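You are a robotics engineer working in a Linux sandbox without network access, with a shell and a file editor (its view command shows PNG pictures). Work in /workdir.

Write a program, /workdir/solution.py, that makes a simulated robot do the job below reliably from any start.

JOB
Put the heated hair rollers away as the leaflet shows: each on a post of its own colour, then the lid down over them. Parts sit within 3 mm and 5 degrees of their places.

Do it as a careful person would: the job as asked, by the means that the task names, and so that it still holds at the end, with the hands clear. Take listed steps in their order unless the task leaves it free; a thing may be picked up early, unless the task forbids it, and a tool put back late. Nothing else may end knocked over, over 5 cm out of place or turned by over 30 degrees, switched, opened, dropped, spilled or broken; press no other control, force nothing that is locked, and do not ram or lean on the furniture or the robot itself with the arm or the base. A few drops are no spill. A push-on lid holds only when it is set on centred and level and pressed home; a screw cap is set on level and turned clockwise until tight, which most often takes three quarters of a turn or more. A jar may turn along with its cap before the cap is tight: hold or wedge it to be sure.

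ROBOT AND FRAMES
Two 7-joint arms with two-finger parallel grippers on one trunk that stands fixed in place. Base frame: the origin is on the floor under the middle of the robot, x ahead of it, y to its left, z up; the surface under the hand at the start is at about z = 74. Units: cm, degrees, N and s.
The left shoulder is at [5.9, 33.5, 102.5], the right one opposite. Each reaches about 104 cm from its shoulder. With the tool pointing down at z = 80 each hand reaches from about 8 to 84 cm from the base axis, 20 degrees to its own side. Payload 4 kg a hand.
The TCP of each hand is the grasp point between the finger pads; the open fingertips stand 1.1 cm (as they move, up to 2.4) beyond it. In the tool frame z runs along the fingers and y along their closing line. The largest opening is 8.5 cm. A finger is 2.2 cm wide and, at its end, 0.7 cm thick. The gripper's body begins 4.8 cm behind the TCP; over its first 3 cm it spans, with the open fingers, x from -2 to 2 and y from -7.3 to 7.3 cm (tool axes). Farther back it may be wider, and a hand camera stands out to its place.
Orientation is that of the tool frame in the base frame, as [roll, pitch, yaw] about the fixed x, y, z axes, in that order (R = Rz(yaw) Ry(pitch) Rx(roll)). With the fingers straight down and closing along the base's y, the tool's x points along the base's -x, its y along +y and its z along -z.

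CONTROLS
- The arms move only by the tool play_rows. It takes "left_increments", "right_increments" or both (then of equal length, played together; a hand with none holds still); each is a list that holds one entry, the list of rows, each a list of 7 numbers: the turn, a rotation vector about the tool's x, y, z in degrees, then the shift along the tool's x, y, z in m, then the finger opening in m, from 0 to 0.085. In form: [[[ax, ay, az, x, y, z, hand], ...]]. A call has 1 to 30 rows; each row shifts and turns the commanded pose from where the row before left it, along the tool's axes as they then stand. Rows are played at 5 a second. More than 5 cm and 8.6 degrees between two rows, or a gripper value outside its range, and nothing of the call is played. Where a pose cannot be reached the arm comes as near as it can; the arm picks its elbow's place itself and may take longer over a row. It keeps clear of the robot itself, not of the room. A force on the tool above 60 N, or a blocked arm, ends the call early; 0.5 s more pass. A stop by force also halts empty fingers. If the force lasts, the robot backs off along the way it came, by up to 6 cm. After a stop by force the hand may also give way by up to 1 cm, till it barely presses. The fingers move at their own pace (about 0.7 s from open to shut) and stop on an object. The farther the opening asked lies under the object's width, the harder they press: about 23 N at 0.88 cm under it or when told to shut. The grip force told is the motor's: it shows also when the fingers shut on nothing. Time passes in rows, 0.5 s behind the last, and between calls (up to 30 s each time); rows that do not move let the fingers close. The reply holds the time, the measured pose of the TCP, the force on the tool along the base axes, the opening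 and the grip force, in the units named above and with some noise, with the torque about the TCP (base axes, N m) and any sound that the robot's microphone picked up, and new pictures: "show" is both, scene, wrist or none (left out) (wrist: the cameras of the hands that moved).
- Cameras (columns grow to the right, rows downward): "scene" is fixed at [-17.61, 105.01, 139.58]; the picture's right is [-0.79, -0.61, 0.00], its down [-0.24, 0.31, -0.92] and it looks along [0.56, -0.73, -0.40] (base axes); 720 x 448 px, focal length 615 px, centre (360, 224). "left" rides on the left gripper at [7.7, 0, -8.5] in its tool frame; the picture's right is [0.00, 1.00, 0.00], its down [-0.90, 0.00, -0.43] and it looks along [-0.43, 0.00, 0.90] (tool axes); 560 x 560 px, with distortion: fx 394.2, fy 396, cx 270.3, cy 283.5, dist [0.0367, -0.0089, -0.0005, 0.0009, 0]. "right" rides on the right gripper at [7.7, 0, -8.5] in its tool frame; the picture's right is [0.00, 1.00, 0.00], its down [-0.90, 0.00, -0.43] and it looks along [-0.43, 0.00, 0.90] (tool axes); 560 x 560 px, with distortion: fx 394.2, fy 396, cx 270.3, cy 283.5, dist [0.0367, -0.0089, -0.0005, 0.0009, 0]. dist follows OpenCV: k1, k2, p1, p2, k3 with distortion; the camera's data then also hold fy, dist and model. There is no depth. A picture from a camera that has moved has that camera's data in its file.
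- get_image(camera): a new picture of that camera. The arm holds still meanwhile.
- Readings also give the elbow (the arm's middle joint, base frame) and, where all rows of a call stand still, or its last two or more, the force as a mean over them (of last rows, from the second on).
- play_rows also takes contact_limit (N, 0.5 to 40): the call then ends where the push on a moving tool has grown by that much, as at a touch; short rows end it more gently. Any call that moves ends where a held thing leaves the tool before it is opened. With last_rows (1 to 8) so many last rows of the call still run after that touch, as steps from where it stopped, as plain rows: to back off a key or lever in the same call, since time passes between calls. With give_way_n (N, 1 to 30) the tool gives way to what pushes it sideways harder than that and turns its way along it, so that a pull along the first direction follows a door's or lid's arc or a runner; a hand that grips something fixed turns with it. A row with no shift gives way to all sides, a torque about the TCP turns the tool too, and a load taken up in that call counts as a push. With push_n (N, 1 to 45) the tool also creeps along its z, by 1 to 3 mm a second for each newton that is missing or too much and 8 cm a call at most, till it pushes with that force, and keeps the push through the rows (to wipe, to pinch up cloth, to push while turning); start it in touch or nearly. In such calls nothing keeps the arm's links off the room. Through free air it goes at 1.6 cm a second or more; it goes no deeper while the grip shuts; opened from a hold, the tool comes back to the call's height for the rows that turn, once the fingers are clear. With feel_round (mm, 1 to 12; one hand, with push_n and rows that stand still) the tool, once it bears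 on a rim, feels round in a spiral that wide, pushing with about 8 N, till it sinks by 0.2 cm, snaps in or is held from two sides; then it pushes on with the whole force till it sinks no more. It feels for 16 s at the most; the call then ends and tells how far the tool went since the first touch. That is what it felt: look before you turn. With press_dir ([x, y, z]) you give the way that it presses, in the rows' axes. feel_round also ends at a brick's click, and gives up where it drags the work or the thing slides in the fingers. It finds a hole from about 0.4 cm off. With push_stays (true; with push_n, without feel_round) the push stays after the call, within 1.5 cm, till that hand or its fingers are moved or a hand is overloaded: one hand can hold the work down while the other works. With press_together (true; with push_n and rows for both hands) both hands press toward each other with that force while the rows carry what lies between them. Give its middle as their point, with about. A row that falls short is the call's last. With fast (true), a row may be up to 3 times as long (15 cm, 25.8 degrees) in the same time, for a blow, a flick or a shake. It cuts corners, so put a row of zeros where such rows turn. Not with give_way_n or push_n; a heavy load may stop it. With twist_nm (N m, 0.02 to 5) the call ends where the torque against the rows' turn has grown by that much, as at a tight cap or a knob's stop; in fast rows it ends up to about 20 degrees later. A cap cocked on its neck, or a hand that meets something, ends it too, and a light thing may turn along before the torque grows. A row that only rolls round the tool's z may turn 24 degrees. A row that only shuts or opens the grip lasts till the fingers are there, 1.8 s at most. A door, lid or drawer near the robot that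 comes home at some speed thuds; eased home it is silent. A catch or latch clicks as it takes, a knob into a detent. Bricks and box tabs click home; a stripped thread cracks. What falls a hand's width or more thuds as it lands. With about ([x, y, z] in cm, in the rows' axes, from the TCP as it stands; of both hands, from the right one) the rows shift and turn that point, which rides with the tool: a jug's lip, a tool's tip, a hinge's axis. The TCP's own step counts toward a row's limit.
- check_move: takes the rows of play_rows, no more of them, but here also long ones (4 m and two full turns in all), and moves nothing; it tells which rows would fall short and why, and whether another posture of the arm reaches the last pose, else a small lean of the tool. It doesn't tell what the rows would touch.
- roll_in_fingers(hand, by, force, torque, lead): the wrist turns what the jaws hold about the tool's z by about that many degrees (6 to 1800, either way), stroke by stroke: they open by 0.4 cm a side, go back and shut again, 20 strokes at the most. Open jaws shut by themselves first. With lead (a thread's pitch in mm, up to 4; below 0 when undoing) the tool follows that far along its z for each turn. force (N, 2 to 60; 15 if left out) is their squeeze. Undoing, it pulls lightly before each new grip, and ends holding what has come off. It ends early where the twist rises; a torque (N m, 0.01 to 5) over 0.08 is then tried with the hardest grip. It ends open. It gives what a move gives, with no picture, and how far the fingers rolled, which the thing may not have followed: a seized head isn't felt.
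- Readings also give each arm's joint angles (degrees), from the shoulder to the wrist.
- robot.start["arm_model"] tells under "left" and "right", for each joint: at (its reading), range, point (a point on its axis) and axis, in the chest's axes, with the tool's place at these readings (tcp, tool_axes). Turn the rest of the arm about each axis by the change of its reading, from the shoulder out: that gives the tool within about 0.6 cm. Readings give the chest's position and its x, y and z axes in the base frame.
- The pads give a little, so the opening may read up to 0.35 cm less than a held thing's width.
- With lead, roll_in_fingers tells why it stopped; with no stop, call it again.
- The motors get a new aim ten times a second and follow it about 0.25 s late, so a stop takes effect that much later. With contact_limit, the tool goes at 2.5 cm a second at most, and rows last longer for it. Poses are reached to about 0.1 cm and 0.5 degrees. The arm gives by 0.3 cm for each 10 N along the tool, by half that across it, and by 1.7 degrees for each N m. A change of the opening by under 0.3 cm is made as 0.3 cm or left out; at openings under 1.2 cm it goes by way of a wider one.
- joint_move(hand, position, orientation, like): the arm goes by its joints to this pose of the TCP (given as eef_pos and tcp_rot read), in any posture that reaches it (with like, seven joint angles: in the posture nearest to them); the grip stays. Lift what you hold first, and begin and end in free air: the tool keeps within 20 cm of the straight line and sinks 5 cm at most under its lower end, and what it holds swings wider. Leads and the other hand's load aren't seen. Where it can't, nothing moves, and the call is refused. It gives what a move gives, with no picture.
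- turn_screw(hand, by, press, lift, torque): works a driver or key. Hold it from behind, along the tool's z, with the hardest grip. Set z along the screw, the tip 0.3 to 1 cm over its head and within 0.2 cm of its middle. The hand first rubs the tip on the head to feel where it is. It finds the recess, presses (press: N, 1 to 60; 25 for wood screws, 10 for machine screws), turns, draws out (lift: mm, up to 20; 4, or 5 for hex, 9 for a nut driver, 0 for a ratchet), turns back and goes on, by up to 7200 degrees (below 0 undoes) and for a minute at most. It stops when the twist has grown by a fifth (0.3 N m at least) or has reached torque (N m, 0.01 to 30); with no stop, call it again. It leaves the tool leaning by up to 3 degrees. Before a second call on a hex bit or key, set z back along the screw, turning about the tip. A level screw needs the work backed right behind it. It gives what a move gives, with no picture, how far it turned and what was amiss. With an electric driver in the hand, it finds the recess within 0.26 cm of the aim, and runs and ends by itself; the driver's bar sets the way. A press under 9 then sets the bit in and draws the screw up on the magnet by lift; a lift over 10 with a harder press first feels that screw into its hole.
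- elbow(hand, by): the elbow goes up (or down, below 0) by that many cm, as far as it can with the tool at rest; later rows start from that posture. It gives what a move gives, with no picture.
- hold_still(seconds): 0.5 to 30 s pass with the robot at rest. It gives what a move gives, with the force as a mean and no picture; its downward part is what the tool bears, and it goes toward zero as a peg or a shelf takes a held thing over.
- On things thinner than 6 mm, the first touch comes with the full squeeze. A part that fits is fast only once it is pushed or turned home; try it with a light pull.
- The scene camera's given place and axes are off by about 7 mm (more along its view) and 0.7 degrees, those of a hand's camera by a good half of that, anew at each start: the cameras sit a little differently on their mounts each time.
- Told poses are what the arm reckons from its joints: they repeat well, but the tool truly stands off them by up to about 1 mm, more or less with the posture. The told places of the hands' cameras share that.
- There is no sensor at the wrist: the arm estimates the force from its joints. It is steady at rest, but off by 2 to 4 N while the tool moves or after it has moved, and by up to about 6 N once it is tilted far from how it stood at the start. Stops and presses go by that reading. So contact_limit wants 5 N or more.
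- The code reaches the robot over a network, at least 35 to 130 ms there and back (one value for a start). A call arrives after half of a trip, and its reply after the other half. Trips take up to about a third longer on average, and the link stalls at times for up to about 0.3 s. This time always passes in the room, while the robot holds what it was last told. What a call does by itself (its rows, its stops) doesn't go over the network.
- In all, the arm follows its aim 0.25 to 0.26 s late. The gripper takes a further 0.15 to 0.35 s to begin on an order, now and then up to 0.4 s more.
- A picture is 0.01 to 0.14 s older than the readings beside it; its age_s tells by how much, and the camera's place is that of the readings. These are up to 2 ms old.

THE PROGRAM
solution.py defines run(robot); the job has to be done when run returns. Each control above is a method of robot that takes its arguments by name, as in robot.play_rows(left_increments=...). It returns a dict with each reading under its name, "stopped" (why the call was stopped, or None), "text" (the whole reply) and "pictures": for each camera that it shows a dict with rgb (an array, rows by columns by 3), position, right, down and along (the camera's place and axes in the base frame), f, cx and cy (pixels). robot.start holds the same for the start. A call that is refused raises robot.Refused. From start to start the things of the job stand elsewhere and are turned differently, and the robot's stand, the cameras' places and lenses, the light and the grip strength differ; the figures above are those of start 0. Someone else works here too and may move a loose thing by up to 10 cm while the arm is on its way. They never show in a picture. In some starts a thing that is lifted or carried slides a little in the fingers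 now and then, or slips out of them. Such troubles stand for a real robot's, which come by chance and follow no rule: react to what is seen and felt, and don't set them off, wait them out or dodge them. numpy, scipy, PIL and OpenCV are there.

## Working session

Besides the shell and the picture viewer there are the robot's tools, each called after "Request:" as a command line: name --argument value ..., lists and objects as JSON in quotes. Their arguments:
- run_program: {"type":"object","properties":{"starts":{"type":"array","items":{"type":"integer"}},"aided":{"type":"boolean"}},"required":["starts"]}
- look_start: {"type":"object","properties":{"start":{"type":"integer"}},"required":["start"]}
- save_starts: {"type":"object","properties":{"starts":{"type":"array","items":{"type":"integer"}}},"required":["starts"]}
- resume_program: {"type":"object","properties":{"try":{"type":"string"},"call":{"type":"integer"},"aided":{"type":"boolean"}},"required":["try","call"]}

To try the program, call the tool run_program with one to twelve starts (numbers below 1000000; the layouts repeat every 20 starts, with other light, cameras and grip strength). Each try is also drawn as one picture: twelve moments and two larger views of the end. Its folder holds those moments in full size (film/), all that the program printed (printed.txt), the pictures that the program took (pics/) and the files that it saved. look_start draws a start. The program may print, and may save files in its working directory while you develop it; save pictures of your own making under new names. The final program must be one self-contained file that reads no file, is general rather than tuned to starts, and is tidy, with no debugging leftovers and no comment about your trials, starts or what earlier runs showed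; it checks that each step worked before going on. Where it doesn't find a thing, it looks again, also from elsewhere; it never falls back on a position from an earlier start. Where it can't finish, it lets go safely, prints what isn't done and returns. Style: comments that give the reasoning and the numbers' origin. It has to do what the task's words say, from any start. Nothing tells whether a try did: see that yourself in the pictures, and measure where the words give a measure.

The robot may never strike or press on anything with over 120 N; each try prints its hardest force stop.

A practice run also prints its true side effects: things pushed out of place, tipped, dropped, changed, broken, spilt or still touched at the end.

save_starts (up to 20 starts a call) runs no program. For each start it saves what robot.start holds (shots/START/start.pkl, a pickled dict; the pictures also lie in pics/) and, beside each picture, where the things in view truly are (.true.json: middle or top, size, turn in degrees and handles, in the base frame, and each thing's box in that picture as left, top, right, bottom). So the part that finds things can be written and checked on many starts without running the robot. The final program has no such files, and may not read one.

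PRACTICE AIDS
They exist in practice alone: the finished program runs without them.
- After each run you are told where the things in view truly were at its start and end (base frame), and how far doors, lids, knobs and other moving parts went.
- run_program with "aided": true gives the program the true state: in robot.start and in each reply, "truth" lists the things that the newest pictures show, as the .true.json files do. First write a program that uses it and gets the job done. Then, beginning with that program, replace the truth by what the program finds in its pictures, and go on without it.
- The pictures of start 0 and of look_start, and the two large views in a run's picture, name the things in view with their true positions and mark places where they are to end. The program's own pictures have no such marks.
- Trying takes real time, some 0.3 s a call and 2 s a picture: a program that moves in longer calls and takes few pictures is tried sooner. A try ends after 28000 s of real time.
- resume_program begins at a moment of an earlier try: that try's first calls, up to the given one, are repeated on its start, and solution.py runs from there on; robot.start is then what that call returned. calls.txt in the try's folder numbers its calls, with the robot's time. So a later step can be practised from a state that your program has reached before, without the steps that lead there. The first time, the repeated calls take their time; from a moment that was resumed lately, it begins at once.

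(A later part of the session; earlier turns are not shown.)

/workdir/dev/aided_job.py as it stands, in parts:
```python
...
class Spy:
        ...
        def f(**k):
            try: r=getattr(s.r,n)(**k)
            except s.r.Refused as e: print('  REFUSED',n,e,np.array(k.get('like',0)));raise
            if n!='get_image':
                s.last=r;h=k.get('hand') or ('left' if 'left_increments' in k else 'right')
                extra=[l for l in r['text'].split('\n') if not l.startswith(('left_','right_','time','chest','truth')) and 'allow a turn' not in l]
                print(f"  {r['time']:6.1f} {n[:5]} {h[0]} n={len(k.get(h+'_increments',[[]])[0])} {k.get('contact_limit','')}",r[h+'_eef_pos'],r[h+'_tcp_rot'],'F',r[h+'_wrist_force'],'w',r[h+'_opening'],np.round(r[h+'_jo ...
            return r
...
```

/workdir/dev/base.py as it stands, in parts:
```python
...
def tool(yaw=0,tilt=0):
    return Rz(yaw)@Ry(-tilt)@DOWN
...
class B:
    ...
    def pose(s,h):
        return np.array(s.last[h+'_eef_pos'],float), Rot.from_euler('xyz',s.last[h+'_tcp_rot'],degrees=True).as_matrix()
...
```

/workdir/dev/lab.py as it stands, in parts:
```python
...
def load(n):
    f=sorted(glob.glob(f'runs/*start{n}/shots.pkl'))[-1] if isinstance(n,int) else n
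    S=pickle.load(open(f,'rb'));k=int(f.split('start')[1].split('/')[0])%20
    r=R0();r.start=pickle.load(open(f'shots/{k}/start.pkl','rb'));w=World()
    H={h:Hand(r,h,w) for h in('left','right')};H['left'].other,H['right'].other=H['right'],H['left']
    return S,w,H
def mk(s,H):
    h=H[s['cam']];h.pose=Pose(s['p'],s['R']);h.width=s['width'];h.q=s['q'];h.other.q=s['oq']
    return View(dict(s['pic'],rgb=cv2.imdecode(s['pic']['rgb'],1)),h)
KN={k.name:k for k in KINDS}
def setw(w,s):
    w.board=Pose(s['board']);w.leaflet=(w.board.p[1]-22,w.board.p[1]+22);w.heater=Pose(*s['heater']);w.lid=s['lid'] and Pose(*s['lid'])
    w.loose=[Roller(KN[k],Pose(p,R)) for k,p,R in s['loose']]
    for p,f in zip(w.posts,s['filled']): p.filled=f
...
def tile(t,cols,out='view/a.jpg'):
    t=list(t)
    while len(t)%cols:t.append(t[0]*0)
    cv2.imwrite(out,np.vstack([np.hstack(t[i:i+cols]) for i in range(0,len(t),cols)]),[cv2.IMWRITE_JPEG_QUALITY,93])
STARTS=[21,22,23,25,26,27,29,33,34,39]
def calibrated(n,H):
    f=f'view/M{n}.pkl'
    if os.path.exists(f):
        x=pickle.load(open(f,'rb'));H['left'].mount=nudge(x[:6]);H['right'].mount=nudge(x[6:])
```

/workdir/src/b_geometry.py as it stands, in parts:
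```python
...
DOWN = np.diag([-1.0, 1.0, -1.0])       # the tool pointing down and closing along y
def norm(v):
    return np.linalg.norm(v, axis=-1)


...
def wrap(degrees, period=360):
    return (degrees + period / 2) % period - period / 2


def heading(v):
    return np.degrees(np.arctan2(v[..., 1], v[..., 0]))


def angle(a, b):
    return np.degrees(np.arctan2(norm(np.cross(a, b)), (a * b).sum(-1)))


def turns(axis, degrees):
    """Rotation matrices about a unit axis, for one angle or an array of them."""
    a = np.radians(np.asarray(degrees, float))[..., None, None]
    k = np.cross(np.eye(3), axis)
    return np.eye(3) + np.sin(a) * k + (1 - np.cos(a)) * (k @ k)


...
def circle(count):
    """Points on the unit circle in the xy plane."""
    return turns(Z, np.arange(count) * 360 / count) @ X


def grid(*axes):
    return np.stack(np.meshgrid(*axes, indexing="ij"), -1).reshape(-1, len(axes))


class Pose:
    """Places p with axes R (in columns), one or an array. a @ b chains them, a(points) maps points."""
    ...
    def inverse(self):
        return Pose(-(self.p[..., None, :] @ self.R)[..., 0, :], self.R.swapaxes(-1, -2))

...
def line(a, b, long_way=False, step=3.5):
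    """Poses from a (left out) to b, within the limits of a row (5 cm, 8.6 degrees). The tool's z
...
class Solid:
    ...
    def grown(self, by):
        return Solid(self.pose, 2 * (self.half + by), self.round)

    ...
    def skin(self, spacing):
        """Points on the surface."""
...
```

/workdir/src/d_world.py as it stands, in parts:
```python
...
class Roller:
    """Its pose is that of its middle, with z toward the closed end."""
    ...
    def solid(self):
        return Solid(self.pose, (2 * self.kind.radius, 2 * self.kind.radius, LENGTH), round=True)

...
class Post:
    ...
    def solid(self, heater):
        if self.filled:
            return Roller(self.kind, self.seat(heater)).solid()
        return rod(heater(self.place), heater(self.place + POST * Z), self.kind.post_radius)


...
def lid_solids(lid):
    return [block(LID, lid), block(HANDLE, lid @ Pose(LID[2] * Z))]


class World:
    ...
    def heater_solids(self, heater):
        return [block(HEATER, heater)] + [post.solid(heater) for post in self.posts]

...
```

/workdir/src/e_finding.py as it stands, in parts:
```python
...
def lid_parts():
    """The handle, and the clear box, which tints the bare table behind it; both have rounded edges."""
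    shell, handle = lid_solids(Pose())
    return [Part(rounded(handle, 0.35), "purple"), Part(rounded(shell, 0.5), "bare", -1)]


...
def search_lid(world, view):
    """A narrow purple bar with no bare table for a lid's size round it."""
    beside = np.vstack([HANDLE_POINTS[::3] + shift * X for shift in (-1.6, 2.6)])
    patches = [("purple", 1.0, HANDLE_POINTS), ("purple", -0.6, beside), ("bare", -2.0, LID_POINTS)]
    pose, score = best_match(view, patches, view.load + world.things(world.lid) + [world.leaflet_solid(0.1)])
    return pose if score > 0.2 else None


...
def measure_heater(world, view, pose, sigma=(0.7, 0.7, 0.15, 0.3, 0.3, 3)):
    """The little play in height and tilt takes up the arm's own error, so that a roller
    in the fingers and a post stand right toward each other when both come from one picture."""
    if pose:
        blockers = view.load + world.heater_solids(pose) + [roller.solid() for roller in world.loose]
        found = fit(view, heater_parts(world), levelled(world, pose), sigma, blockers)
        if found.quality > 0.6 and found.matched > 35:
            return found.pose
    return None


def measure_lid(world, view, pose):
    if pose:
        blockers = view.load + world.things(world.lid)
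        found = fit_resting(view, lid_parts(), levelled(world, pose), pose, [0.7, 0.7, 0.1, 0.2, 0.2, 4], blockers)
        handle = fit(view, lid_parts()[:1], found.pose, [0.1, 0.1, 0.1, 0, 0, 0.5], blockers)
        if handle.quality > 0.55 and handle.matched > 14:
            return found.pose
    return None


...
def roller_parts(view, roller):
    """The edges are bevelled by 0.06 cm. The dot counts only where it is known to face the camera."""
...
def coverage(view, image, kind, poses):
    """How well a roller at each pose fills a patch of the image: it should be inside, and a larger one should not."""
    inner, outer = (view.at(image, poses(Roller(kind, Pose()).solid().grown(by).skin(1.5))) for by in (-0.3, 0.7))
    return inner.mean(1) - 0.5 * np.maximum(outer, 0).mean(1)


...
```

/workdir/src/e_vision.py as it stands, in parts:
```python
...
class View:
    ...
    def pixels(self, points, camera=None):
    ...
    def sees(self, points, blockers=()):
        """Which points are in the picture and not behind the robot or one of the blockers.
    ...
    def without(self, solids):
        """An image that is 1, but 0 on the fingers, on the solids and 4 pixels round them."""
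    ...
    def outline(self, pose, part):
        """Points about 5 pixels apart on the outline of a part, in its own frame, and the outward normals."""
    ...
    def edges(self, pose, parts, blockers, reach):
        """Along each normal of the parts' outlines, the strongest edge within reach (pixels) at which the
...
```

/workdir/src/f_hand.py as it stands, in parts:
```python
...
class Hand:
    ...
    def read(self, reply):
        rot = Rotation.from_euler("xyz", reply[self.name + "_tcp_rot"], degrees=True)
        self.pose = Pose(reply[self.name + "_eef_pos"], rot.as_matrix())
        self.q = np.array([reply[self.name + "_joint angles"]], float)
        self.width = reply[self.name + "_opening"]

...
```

View /workdir/view/a.jpg

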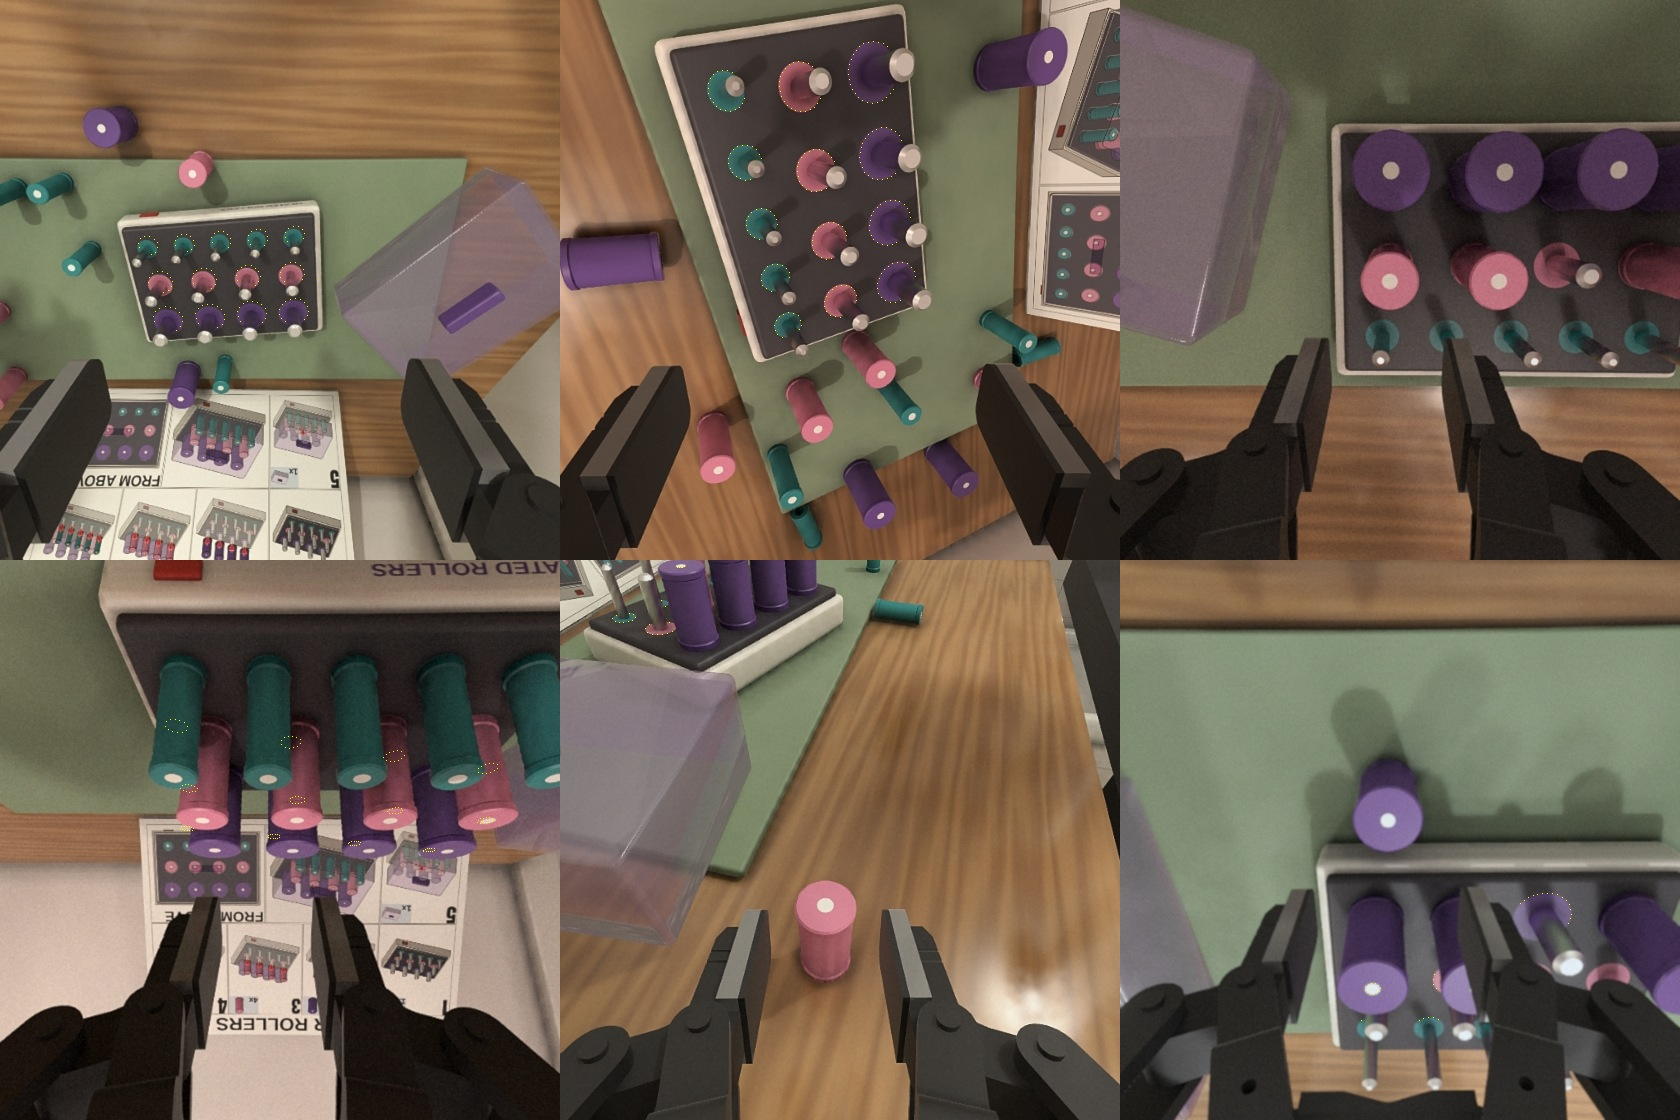

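```bash
cd /workdir && export OMP_NUM_THREADS=1 && python - <<'E'
s=open('src/e_finding.py').read()
s=s.replace('''        blockers = view.load + world.heater_solids(pose) + [roller.solid() for roller in world.loose]
''','''        sunk = pose + -0.5 * Z      # or the seated rollers would hide their own dots when the fit comes out low
        blockers = view.load + [post.solid(sunk) for post in world.posts] + [roller.solid() for roller in world.loose]
''')
open('src/e_finding.py','w').write(s)
E
python dev/g6.py "STARTS[:5]" > view/o1 2>&1 & python dev/g6.py "STARTS[5:]" > view/o2 2>&1; wait; cat view/o1 view/o2| sed 's/np.float64//g;s/array//g'
```

```text
21 2 high LID ok vis 1.00 score 0.91 err 0.6 1 (([-0.1 ,  0.03, -0.02]), (0.2))
21 92 lid hover LID ok vis 1.00 score 0.88 err 0.3 3 (([-0.08,  0.09, -0.13]), (0.2))
21 93 lid hover LID ok vis 1.00 score 0.87 err 0.2 1 (([-0.08,  0.1 , -0.13]), (0.3))
22 2 high LID ok vis 1.00 score 1.00 err 0.5 3 (([-0.15, -0.01,  0.06]), (0.5))
22 5 calib LID FALSE vis 0.00 score 0.39 err 32.8 75 (([-19.41, -27.32,   0.16]), (-85.1))
22 8 calib LID ok vis 1.00 score 0.96 err 1.5 1 (([ 0.02,  0.02, -0.02]), (0.6))
22 88 after HEATER miss vis 0.97 score 0.40 err 2.2 4 filled 13 None
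22 89 lid hover LID ok vis 1.00 score 0.97 err 0.4 1 (([ 0.08, -0.  , -0.05]), (0.5))
22 90 lid hover LID ok vis 1.00 score 0.95 err 0.4 1 (([ 0.05, -0.01, -0.06]), (0.4))
23 92 lid hover LID ok vis 1.00 score 0.97 err 0.2 3 (([ 0.01, -0.05, -0.06]), (0.0))
23 93 lid hover LID ok vis 1.00 score 0.98 err 0.2 3 (([ 0.01, -0.04, -0.06]), (0.1))
25 2 high LID ok vis 1.00 score 0.97 err 0.7 0 (([-0.02, -0.11,  0.05]), (0.1))
25 24 hover HEATER miss vis 0.51 score 0.19 err 0.4 0 filled 3 None
25 89 lid hover LID ok vis 1.00 score 0.88 err 0.0 0 (([ 0.01,  0.04, -0.02]), (-0.1))
25 90 lid hover LID ok vis 1.00 score 0.88 err 0.0 0 (([ 0.02,  0.05, -0.01]), (-0.1))
26 87 lid hover LID ok vis 1.00 score 0.97 err 0.1 1 (([ 0.09,  0.01, -0.05]), (0.0))
26 88 lid hover LID ok vis 1.00 score 0.97 err 0.1 1 (([ 0.08,  0.02, -0.06]), (-0.0))
27 94 lid hover LID ok vis 1.00 score 0.93 err 0.1 0 (([ 0.04, -0.  , -0.11]), (-0.3))
27 95 lid hover LID ok vis 1.00 score 0.92 err 0.1 0 (([ 0.06, -0.  , -0.09]), (-0.3))
29 2 high LID ok vis 1.00 score 1.00 err 1.0 0 (([-0.11, -0.14,  0.07]), (0.1))
29 52 after HEATER miss vis 0.97 score 0.22 err 13.0 39 filled 7 None
29 88 lid hover LID ok vis 1.00 score 0.89 err 0.6 0 (([ 0.02, -0.02, -0.09]), (0.2))
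29 89 lid hover LID ok vis 1.00 score 0.90 err 0.6 0 (([ 0.03, -0.01, -0.08]), (0.2))
34 82 lid hover LID ok vis 1.00 score 0.95 err 0.6 0 (([-0.08, -0.02, -0.14]), (-0.3))
34 83 lid hover LID ok vis 1.00 score 0.96 err 0.6 0 (([-0.08, -0.02, -0.14]), (-0.2))
39 2 high LID ok vis 1.00 score 0.96 err 1.3 2 (([-0.08, -0.04,  0.04]), (0.1))
39 99 lid hover LID ok vis 1.00 score 0.85 err 0.5 2 (([ 0.01, -0.07, -0.07]), (-0.2))
39 100 lid hover LID ok vis 1.00 score 0.86 err 0.5 2 (([ 0.03, -0.07, -0.05]), (-0.1))
```

```bash
cd /workdir && export OMP_NUM_THREADS=1 && python - <<'E'
s=open('src/e_finding.py').read()
s=s.replace("return pose if score > 0.2 else None","return pose if score > 0.55 else None")
s=s.replace("        if handle.quality > 0.55 and handle.matched > 14:","        if min(found.quality, handle.quality) > 0.55 and handle.matched > 14:")
s+='''

# ---------------------------------------------------------------- what is in the fingers

def measure_held(view, expected, parts, score):
    """Flat pads fix a thing sideways; between them it may have slid or swung. Takes and returns its pose in the
    tool frame, with y along the closing line. score rates rough guesses, of which the best are then fitted."""
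    x, z, swung = grid(np.arange(-2, 2.1, 0.25), np.arange(-2, 2.6, 0.25), np.arange(-28, 29, 4)).T
    guesses = view.tool @ Pose(x[:, None] * X + z[:, None] * Z, turns(Y, swung)) @ expected
    ranked = np.argsort(np.hypot(x, z) / 50 + np.abs(swung) / 500 - score(guesses))
    starts = [view.tool @ expected] + [guesses[i] for i in ranked[[0, 3, 10, 30]]]
    best = max((fit(view, parts, pose, [0.5, 0.1, 0.5, 0.5, 5, 0.5]) for pose in starts), key=lambda found: found.matched * found.quality)
    return view.tool.inverse() @ best.pose if best.quality > 0.55 and best.matched > 30 else None


def measure_held_roller(view, kind, expected):
    roller = Roller(kind, view.tool @ expected)
    roller.end_proof = 1.0
    image = view.like[kind.name] * view.without([]) - view.like["bare"]
    return measure_held(view, expected, roller_parts(view, roller), lambda poses: coverage(view, image, kind, poses))


def measure_held_lid(view, expected):
    handle, image = lid_solids(Pose())[1], view.like["purple"] * view.without([])
    inner, outer = (handle.grown(by).skin(1.0) for by in (-0.2, 0.5))
    return measure_held(view, expected, lid_parts(),
                        lambda poses: view.at(image, poses(inner)).mean(1) - 0.5 * view.at(image, poses(outer)).mean(1))
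'''
open('src/e_finding.py','w').write(s)
E
cat > dev/g10.py <<'E'
exec(open('dev/lab.py').read())
_fit=fit;Q=[]
def fit(*a):
    r=_fit(*a);Q.append(r);return r
E=[]
for n in eval(sys.argv[1]):
    S,w,H=load(n);calibrated(n,H);[mk(x,H) for x in S[:4]]
    for i,s in enumerate(S):
        if n==33 and i>69: continue
        if s['tag'] in('over','low'):
            setw(w,s);v=mk(s,H);K=KN[s['held'][0]];g=Pose(*s['held'][1:]);Q.clear();t0=time.process_time();m=measure_held_roller(v,K,g);dt=time.process_time()-t0
            c=(v.tool@g).p;t=min((t for t in s['truth'] if K.name in t['name']),key=lambda t:norm(c-t['centre']))
            q=max(Q,key=lambda f:f.matched*f.quality)
            if m is None: print(n,i,K.name,'NONE',[(int(f.matched),round(f.quality,2)) for f in Q],c-t['centre']);continue
            P=v.tool@m;err=P.p-t['centre'];tilt=angle(P.z,Z);slide=norm(c-t['centre']);lean=angle(g.z,-Z)
            v.load=[Roller(K,P).solid()];h=measure_heater(w,v,w.heater) if s['tag']=='low' and P.p[2]>85 else 'x'
            E.append([*(err@v.tool.R),tilt-t['tilt'],slide,q.quality,dt])
            if norm(err)>.2 or abs(tilt-t['tilt'])>2.5 or q.quality<.7 or h is None: print(n,i,s['tag'],K.name,f'lean {lean:.0f} slide {slide:.1f}','err',err,f"tilt {tilt:.1f} {t['tilt']} q {q.quality:.2f} m {q.matched}",'NOHEATER' if h is None else '',flush=True)
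        elif s['tag'] in('lid gripped','lid over','lid low'):
            setw(w,s);v=mk(s,H);g=Pose(11.3*Z,turns(Z,90)@DOWN).inverse();Q.clear();m=measure_held_lid(v,g);t=[t for t in s['truth'] if 'lid' in t['name']][0];q=max(Q,key=lambda f:f.matched*f.quality)
            if m is None: print(n,i,s['tag'],'NONE',[(int(f.matched),round(f.quality,2)) for f in Q]);continue
            P=v.tool@m;v.load=[lid_solids(P)[1]];h=measure_heater(w,v,w.heater) if s['tag']!='lid gripped' else None
            print(n,i,s['tag'],'err',(P(5.3*Z)-t['centre'])@v.tool.R,'tilt',angle(P.z,Z).round(1),t['tilt'],'yaw',wrap(heading(P.x)-t['yaw']-90,180).round(1),'m',m.p,f'q {q.quality:.2f} {q.matched}','heater',h and h.p-w.heater.p)
print(np.percentile(np.array(E),[1,10,50,90,99],axis=0))
E
python dev/g10.py "STARTS[:5]" > view/o1 2>&1 & python dev/g10.py "STARTS[5:]" > view/o2 2>&1; wait; cat view/o1 view/o2| sed 's/np.float64//g;s/array//g'
```

```text
21 95 lid gripped err [-0.02 -0.03 -0.02] tilt 0.4 0 yaw 0.1 m [-0.11 -0.01 11.31] q 0.93 111 heater None
21 96 lid over err [-0.02 -0.03 -0.03] tilt 0.3 0 yaw 0.4 m [-0.15  0.03 11.3 ] q 0.90 105 heater [-0.02  0.03 -0.01]
21 97 lid low err [-0.01  0.05 -0.02] tilt 0.3 0 yaw -0.0 m [-0.12  0.01 11.29] q 0.92 111 heater [-0.01 -0.01  0.03]
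22 16 over purple lean 15 slide 0.1 err [ 0.12 -0.01 -0.02] tilt 0.4 0 q 0.69 m 61 
22 17 low purple lean 15 slide 0.1 err [0.12 0.02 0.01] tilt 0.9 0 q 0.69 m 61 
22 32 low purple lean 15 slide 0.1 err [ 0.1  -0.2   0.01] tilt 3.8 0 q 0.66 m 58 
22 42 low pink lean 15 slide 0.2 err [0.23 0.   0.03] tilt 2.3 1 q 0.74 m 56 
22 76 over teal lean 45 slide 0.1 err [ 0.26 -0.08 -0.06] tilt 1.5 0 q 0.84 m 70 
22 77 low teal lean 45 slide 0.2 err [ 0.37 -0.01 -0.04] tilt 5.1 0 q 0.85 m 71 
22 86 over teal lean 45 slide 0.2 err [ 0.29 -0.06 -0.02] tilt 0.8 0 q 0.86 m 68 
22 87 low teal lean 45 slide 0.2 err [ 0.32 -0.02  0.  ] tilt 2.9 0 q 0.94 m 73 
22 92 lid gripped err [ 0.07 -0.11 -0.03] tilt 0.3 0 yaw 0.5 m [ 0.15 -0.1  11.28] q 0.93 128 heater None
22 93 lid over err [-0.01 -0.07  0.01] tilt 0.2 0 yaw 0.7 m [ 0.18 -0.08 11.26] q 0.93 125 heater [-0.03 -0.    0.01]
22 94 lid low err [-0.02 -0.06  0.03] tilt 0.2 0 yaw 0.7 m [ 0.21 -0.11 11.25] q 0.88 123 heater [-0.01 -0.1   0.2 ]
23 35 over purple lean 15 slide 0.1 err [-0.03 -0.02  0.08] tilt 0.4 0 q 0.66 m 57 
23 36 low purple lean 15 slide 0.1 err [ 0.25 -0.01  0.2 ] tilt 2.7 0 q 0.60 m 57 
23 41 low pink lean 15 slide 0.0 err [ 0.1  -0.2   0.08] tilt 3.3 1 q 0.75 m 60 
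23 45 over pink lean 15 slide 0.0 err [0.07 0.06 0.21] tilt 1.6 0 q 0.73 m 52 
23 65 low pink lean 15 slide 0.2 err [ 0.1  -0.23  0.06] tilt 4.3 0 q 0.81 m 66 
23 75 low teal lean 0 slide 0.5 err [-0.02  0.02 -0.03] tilt 0.4 0 q 0.69 m 47 
23 89 over teal lean 42 slide 0.1 err [ 0.08 -0.48 -0.21] tilt 8.4 1 q 0.86 m 51 
23 90 low teal lean 42 slide 0.1 err [ 0.13 -0.58 -0.21] tilt 9.9 1 q 0.88 m 51 
23 95 lid gripped err [ 0.11 -0.04  0.02] tilt 0.1 0 yaw 0.1 m [ 0.04 -0.02 11.31] q 0.90 116 heater None
23 96 lid over err [ 0.09 -0.01 -0.01] tilt 0.3 0 yaw -0.2 m [-0.02  0.   11.25] q 0.94 120 heater [0.01 0.   0.01]
23 97 lid low err [0.1  0.05 0.01] tilt 0.2 0 yaw 0.3 m [-0.02 -0.01 11.22] q 0.92 118 heater [0.02 0.02 0.02]
25 46 over pink lean 45 slide 0.0 err [ 0.25  0.   -0.12] tilt 2.9 1 q 0.97 m 80 
25 47 low pink lean 45 slide 0.0 err [ 0.17  0.05 -0.09] tilt 2.0 1 q 0.95 m 74 
25 56 over pink lean 45 slide 0.1 err [ 0.19  0.03 -0.07] tilt 3.1 1 q 0.87 m 72 
25 92 lid gripped err [ 0.02  0.03 -0.08] tilt 0.2 0 yaw -0.1 m [ 0.06  0.02 11.12] q 0.96 135 heater None
25 93 lid over err [ 0.08 -0.03 -0.14] tilt 0.2 0 yaw -0.3 m [ 0.07 -0.03 11.12] q 0.84 119 heater [-0.    0.01  0.06]
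25 94 lid low err [ 0.05  0.07 -0.05] tilt 0.2 0 yaw -0.0 m [ 0.08  0.07 11.2 ] q 0.85 130 heater [-0.05  0.    0.08]
26 15 low purple lean 15 slide 0.1 err [ 0.08 -0.12  0.07] tilt 3.0 0 q 0.59 m 64 
26 45 low pink lean 15 slide 0.2 err [ 0.23 -0.11  0.1 ] tilt 2.8 0 q 0.83 m 65 
26 74 over teal lean 15 slide 0.1 err [ 0.04 -0.22 -0.1 ] tilt 4.7 1 q 0.73 m 51 
26 75 low teal lean 15 slide 0.1 err [ 0.03 -0.07 -0.05] tilt 1.0 0 q 0.68 m 41 
26 84 over teal lean 45 slide 0.2 err [ 0.29  0.14 -0.07] tilt 2.3 1 q 0.86 m 69 
26 85 low teal lean 45 slide 0.1 err [ 0.24  0.06 -0.07] tilt 2.8 1 q 0.89 m 67 
26 90 lid gripped err [-0.04 -0.11 -0.02] tilt 0.1 0 yaw 0.1 m [-0.03 -0.02 11.28] q 0.95 104 heater None
26 91 lid over err [ 0.07 -0.04 -0.02] tilt 0.3 0 yaw -0.1 m [-0.01 -0.06 11.28] q 0.83 91 heater [ 0.07 -0.1   0.04]
26 92 lid low err [ 0.03 -0.07 -0.03] tilt 0.3 0 yaw -0.0 m [-0.03  0.04 11.38] q 0.93 99 heater [ 0.07 -0.08  0.05]
[[-0.21 -0.14 -0.15 -0.59  0.02  0.64  0.07]
 [-0.08 -0.07 -0.05 -0.21  0.05  0.74  0.07]
 [ 0.   -0.01  0.02  0.48  0.09  0.87  0.08]
 [ 0.13  0.05  0.11  1.9   0.18  0.94  0.09]
 [ 0.27  0.08  0.37  6.01  0.63  0.98  0.1 ]]
27 27 low purple lean 90 slide 0.1 err [-0.07  0.21 -0.1 ] tilt 89.1 89 q 0.63 m 70 
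27 51 over pink lean 45 slide 0.0 err [ 0.18 -0.07 -0.08] tilt 3.3 0 q 0.93 m 79 
27 97 lid gripped err [ 0.07 -0.09 -0.02] tilt 0.1 0 yaw -0.1 m [ 0.05 -0.06 11.31] q 0.91 118 heater None
27 98 lid over err [ 0.04 -0.06  0.03] tilt 0.4 0 yaw 0.1 m [ 0.05 -0.05 11.32] q 0.95 123 heater [0.04 0.   0.02]
27 99 lid low err [ 0.11 -0.02  0.  ] tilt 0.4 0 yaw 0.2 m [ 0.08 -0.04 11.27] q 0.95 123 heater [ 0.05 -0.02  0.05]
29 61 low teal lean 15 slide 0.1 err [0.03 0.15 0.14] tilt 2.5 0 q 0.85 m 51 
29 76 low teal lean 15 slide 0.0 err [0.   0.02 0.05] tilt 0.8 1 q 0.66 m 38 
29 91 lid gripped err [ 0.06  0.01 -0.02] tilt 0.1 0 yaw 0.0 m [ 0.02  0.   11.31] q 0.91 115 heater None
29 92 lid over err [ 0.07 -0.04 -0.07] tilt 0.4 0 yaw 0.2 m [ 0.06 -0.1  11.26] q 0.76 96 heater [ 0.05 -0.08  0.12]
29 93 lid low err [ 0.08 -0.07 -0.05] tilt 0.2 0 yaw 0.2 m [ 0.09 -0.03 11.33] q 0.81 104 heater [ 0.02 -0.1   0.1 ]
33 26 low purple lean 15 slide 0.0 err [-0.13 -0.16  0.12] tilt 2.8 0 q 0.72 m 66 
33 44 over purple lean 0 slide 0.1 err [0.01 0.01 0.15] tilt 0.4 0 q 0.61 m 58 
33 45 low purple lean 0 slide 0.1 err [-0.    0.    0.16] tilt 0.5 0 q 0.59 m 56 
33 50 low pink lean 15 slide 0.1 err [0.04 0.25 0.2 ] tilt 3.4 1 q 0.72 m 54 
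34 9 over purple lean 15 slide 0.0 err [0.04 0.01 0.08] tilt 0.6 1 q 0.70 m 61 
34 10 low purple lean 15 slide 0.0 err [ 0.09 -0.03  0.1 ] tilt 1.3 1 q 0.69 m 64 
34 60 low teal lean 15 slide 0.1 err [0.14 0.32 0.28] tilt 6.1 1 q 0.61 m 43 
34 65 low teal lean 15 slide 0.0 err [0.14 0.34 0.26] tilt 5.9 0 q 0.62 m 40 
34 69 over teal lean 0 slide 0.1 err [0.02 0.09 0.  ] tilt 0.5 1 q 0.68 m 45 
34 70 low teal lean 0 slide 0.1 err [0.05 0.09 0.04] tilt 0.4 0 q 0.67 m 46 
34 80 low teal lean 15 slide 0.1 err [-0.14 -0.12 -0.31] tilt 1.0 0 q 0.95 m 50 
34 85 lid gripped err [ 0.   -0.01 -0.01] tilt 0.3 0 yaw -0.3 m [ 0.05  0.04 11.31] q 0.85 101 heater None
34 86 lid over err [ 0.09 -0.01 -0.04] tilt 0.4 0 yaw -0.1 m [ 0.13 -0.02 11.32] q 0.94 113 heater [0.05 0.04 0.01]
34 87 lid low err [ 0.07  0.03 -0.03] tilt 0.3 0 yaw 0.0 m [ 0.1   0.04 11.29] q 0.91 109 heater [-0.    0.01  0.04]
39 12 low purple lean 15 slide 0.1 err [ 0.01 -0.21  0.21] tilt 3.3 0 q 0.69 m 62 
39 16 purple NONE [(43, (0.55)), (22, (0.33)), (20, (0.3)), (19, (0.28)), (22, (0.37))] [-0.11  0.03  0.03]
39 17 purple NONE [(42, (0.47)), (30, (0.44)), (30, (0.46)), (30, (0.45)), (40, (0.45))] [-0.07  0.01  0.04]
39 26 over purple lean 15 slide 0.1 err [-0.07 -0.04  0.12] tilt 2.8 0 q 0.81 m 69 
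39 27 low purple lean 15 slide 0.1 err [-0.01 -0.11  0.15] tilt 3.8 0 q 0.70 m 63 
39 47 low pink lean 15 slide 0.2 err [ 0.13 -0.    0.2 ] tilt 3.9 1 q 0.69 m 48 
39 52 low pink lean 15 slide 0.1 err [0.07 0.13 0.11] tilt 1.7 0 q 0.69 m 48 
39 61 over pink lean 45 slide 0.1 err [0.15 0.07 0.11] tilt 1.5 1 q 0.87 m 77 
39 62 low pink lean 45 slide 0.2 err [ 0.2   0.09 -0.01] tilt 3.7 1 q 0.85 m 77 
39 86 over teal lean 0 slide 0.1 err [ 0.07  0.17 -0.11] tilt 0.5 0 q 0.86 m 55 
39 102 lid gripped err [ 0.03  0.04 -0.1 ] tilt 0.0 0 yaw -0.3 m [ 0.05  0.06 11.29] q 0.86 105 heater None
39 103 lid over err [-0.01  0.01 -0.09] tilt 0.4 0 yaw 0.1 m [ 0.05  0.05 11.29] q 0.85 117 heater [-0.03 -0.01  0.11]
39 104 lid low err [-0.02  0.02 -0.01] tilt 0.5 0 yaw 0.1 m [ 0.09  0.08 11.34] q 0.85 116 heater [-0.04 -0.01  0.13]
[[-0.2  -0.11 -0.16 -0.75  0.02  0.61  0.07]
 [-0.09 -0.06 -0.1  -0.29  0.05  0.72  0.07]
 [ 0.   -0.   -0.01  0.46  0.09  0.87  0.08]
 [ 0.09  0.07  0.08  1.55  0.17  0.95  0.09]
 [ 0.35  0.11  0.17  4.44  0.26  0.98  0.1 ]]
```

```bash
cd /workdir && export OMP_NUM_THREADS=1 && cat > dev/g11.py <<'E'
exec(open('dev/lab.py').read())
_fit=fit;Q=[]
def fit(*a):
    r=_fit(*a);Q.append(r);return r
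t=[]
for a in sys.argv[1:]:
    n,i=map(int,a.split(':'));S,w,H=load(n);calibrated(n,H);[mk(x,H) for x in S[:4]];s=S[i];setw(w,s);v=mk(s,H)
    K=KN[s['held'][0]];g=Pose(*s['held'][1:]);Q.clear();m=measure_held_roller(v,K,g);f=max(Q,key=lambda f:f.matched*f.quality)
    r=Roller(K,v.tool@g);r.end_proof=1;P=roller_parts(v,r);e,_=v.edges(f.pose,P,[],3)
    c=v.pixels(r.pose.p);sc=1.6;M=np.array([[sc,0,230-c[0]*sc],[0,sc,230-c[1]*sc]])
    rgb=(255*(v.picture['rgb'][:,:,::-1]/255.)**.7).astype(np.uint8)
    im=cv2.warpAffine(rgb,M,(460,460),flags=cv2.INTER_CUBIC)
    lk=cv2.warpAffine((np.dstack([v.like['bare']*.5,(1-v.without([]))*.3,v.like[K.name]])*255).clip(0,255).astype(np.uint8),M,(460,460))
    for part in P:
        pts,_=v.outline(f.pose,part);pts=pts[v.sees(f.pose(pts))]
        for u in v.pixels(f.pose(pts)): cv2.circle(im,tuple((M@[*u,1]).round().astype(int)),1,(0,255,255),-1)
    for u in e.pixels: cv2.circle(im,tuple((M@[*u,1]).round().astype(int)),1,(255,0,0),-1)
    cv2.putText(im,a,(5,18),0,.6,(0,255,255));t.append(np.vstack([im,lk]))
tile(t,4)
E
python dev/g11.py 39:16 23:90 34:60 22:77 23:36 25:46 33:45 26:74
```

```text
(no output)
```

View /workdir/view/a.jpg

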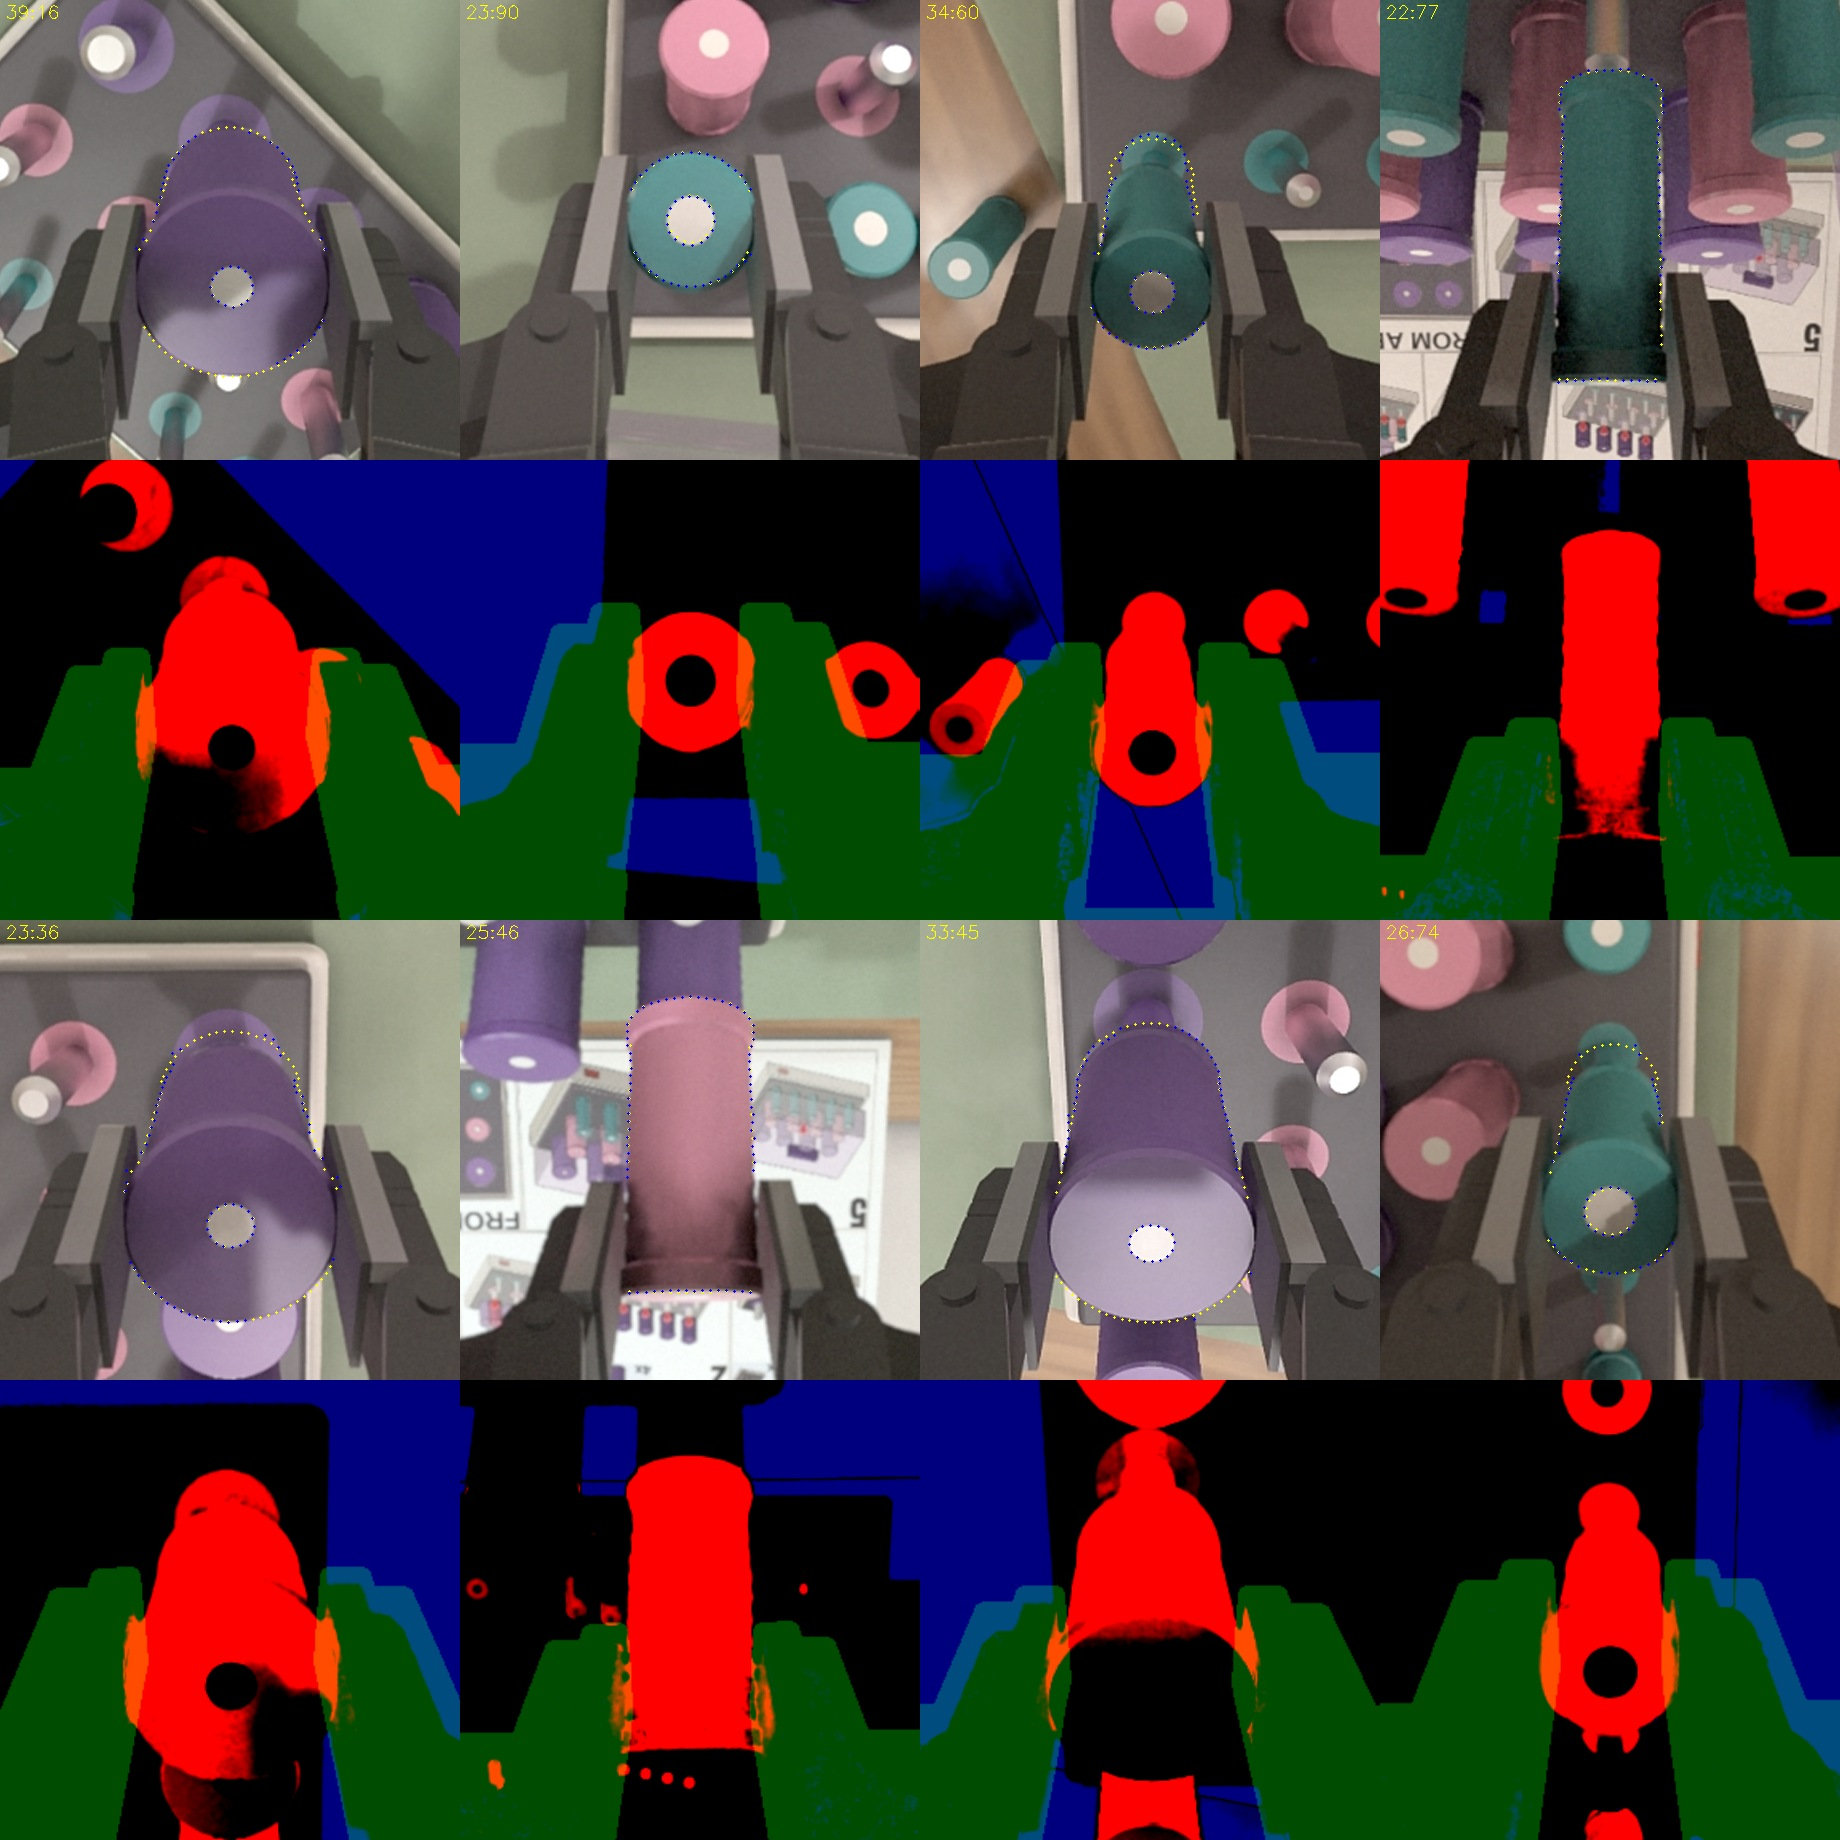

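```bash
cd /workdir && export OMP_NUM_THREADS=1 && cat > dev/g12.py <<'E'
# true slides: truth minus expected, in tool frame, per start
exec(open('dev/lab.py').read())
for n in STARTS:
    S,w,H=load(n);o=[]
    for i,s in enumerate(S):
        if s['tag'] in('over','low') and not(n==33 and i>69):
            T=Pose(s['p'],s['R']);g=Pose(*s['held'][1:]);c=(T@g).p;t=min((t for t in s['truth'] if s['held'][0] in t['name']),key=lambda t:norm(c-t['centre']))
            d=(t['centre']-c);tl=abs(t['tilt']-angle((T@g).z,Z))
            if norm(d)>.25 or tl>1.5: o.append(f"{i}{s['tag'][0]} lean{angle(g.z,-Z):.0f} w{d.round(1)} t{(d@T.R).round(1)} tilt{tl:.0f}")
    print(n,*o,sep='\n   ')
E
python dev/g12.py
```

```text
21
22
   11o lean0 w[-0.1  0.1 -0.5] t[-0.1  0.1  0.5] tilt0
   12l lean0 w[-0.1  0.  -0.4] t[-0.   0.1  0.4] tilt0
   21o lean15 w[ 0.   0.2 -0.8] t[-0.3 -0.1  0.7] tilt0
   22l lean15 w[-0.   0.1 -0.8] t[-0.3 -0.   0.7] tilt0
   26o lean65 w[-0.1  0.  -0.3] t[-0.2 -0.1  0.2] tilt1
   27l lean65 w[-0.1  0.  -0.3] t[-0.2 -0.1  0.1] tilt1
   41o lean15 w[-0.2 -0.   0. ] t[-0.2  0.  -0.1] tilt2
23
   21l lean30 w[ 0.  -0.  -0.3] t[-0.1  0.   0.3] tilt1
   74o lean0 w[-0.  -0.  -0.5] t[-0.  -0.   0.5] tilt0
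   75l lean0 w[-0.1 -0.  -0.5] t[-0.1 -0.   0.4] tilt0
25
26
27
29
33
   20o lean65 w[ 0.1  0.2 -0.2] t[-0.1 -0.1  0.3] tilt3
   21l lean65 w[ 0.1  0.2 -0.2] t[-0.1 -0.   0.3] tilt3
   55l lean30 w[-0.   0.1 -0.1] t[ 0.  -0.   0.1] tilt2
34
39
```

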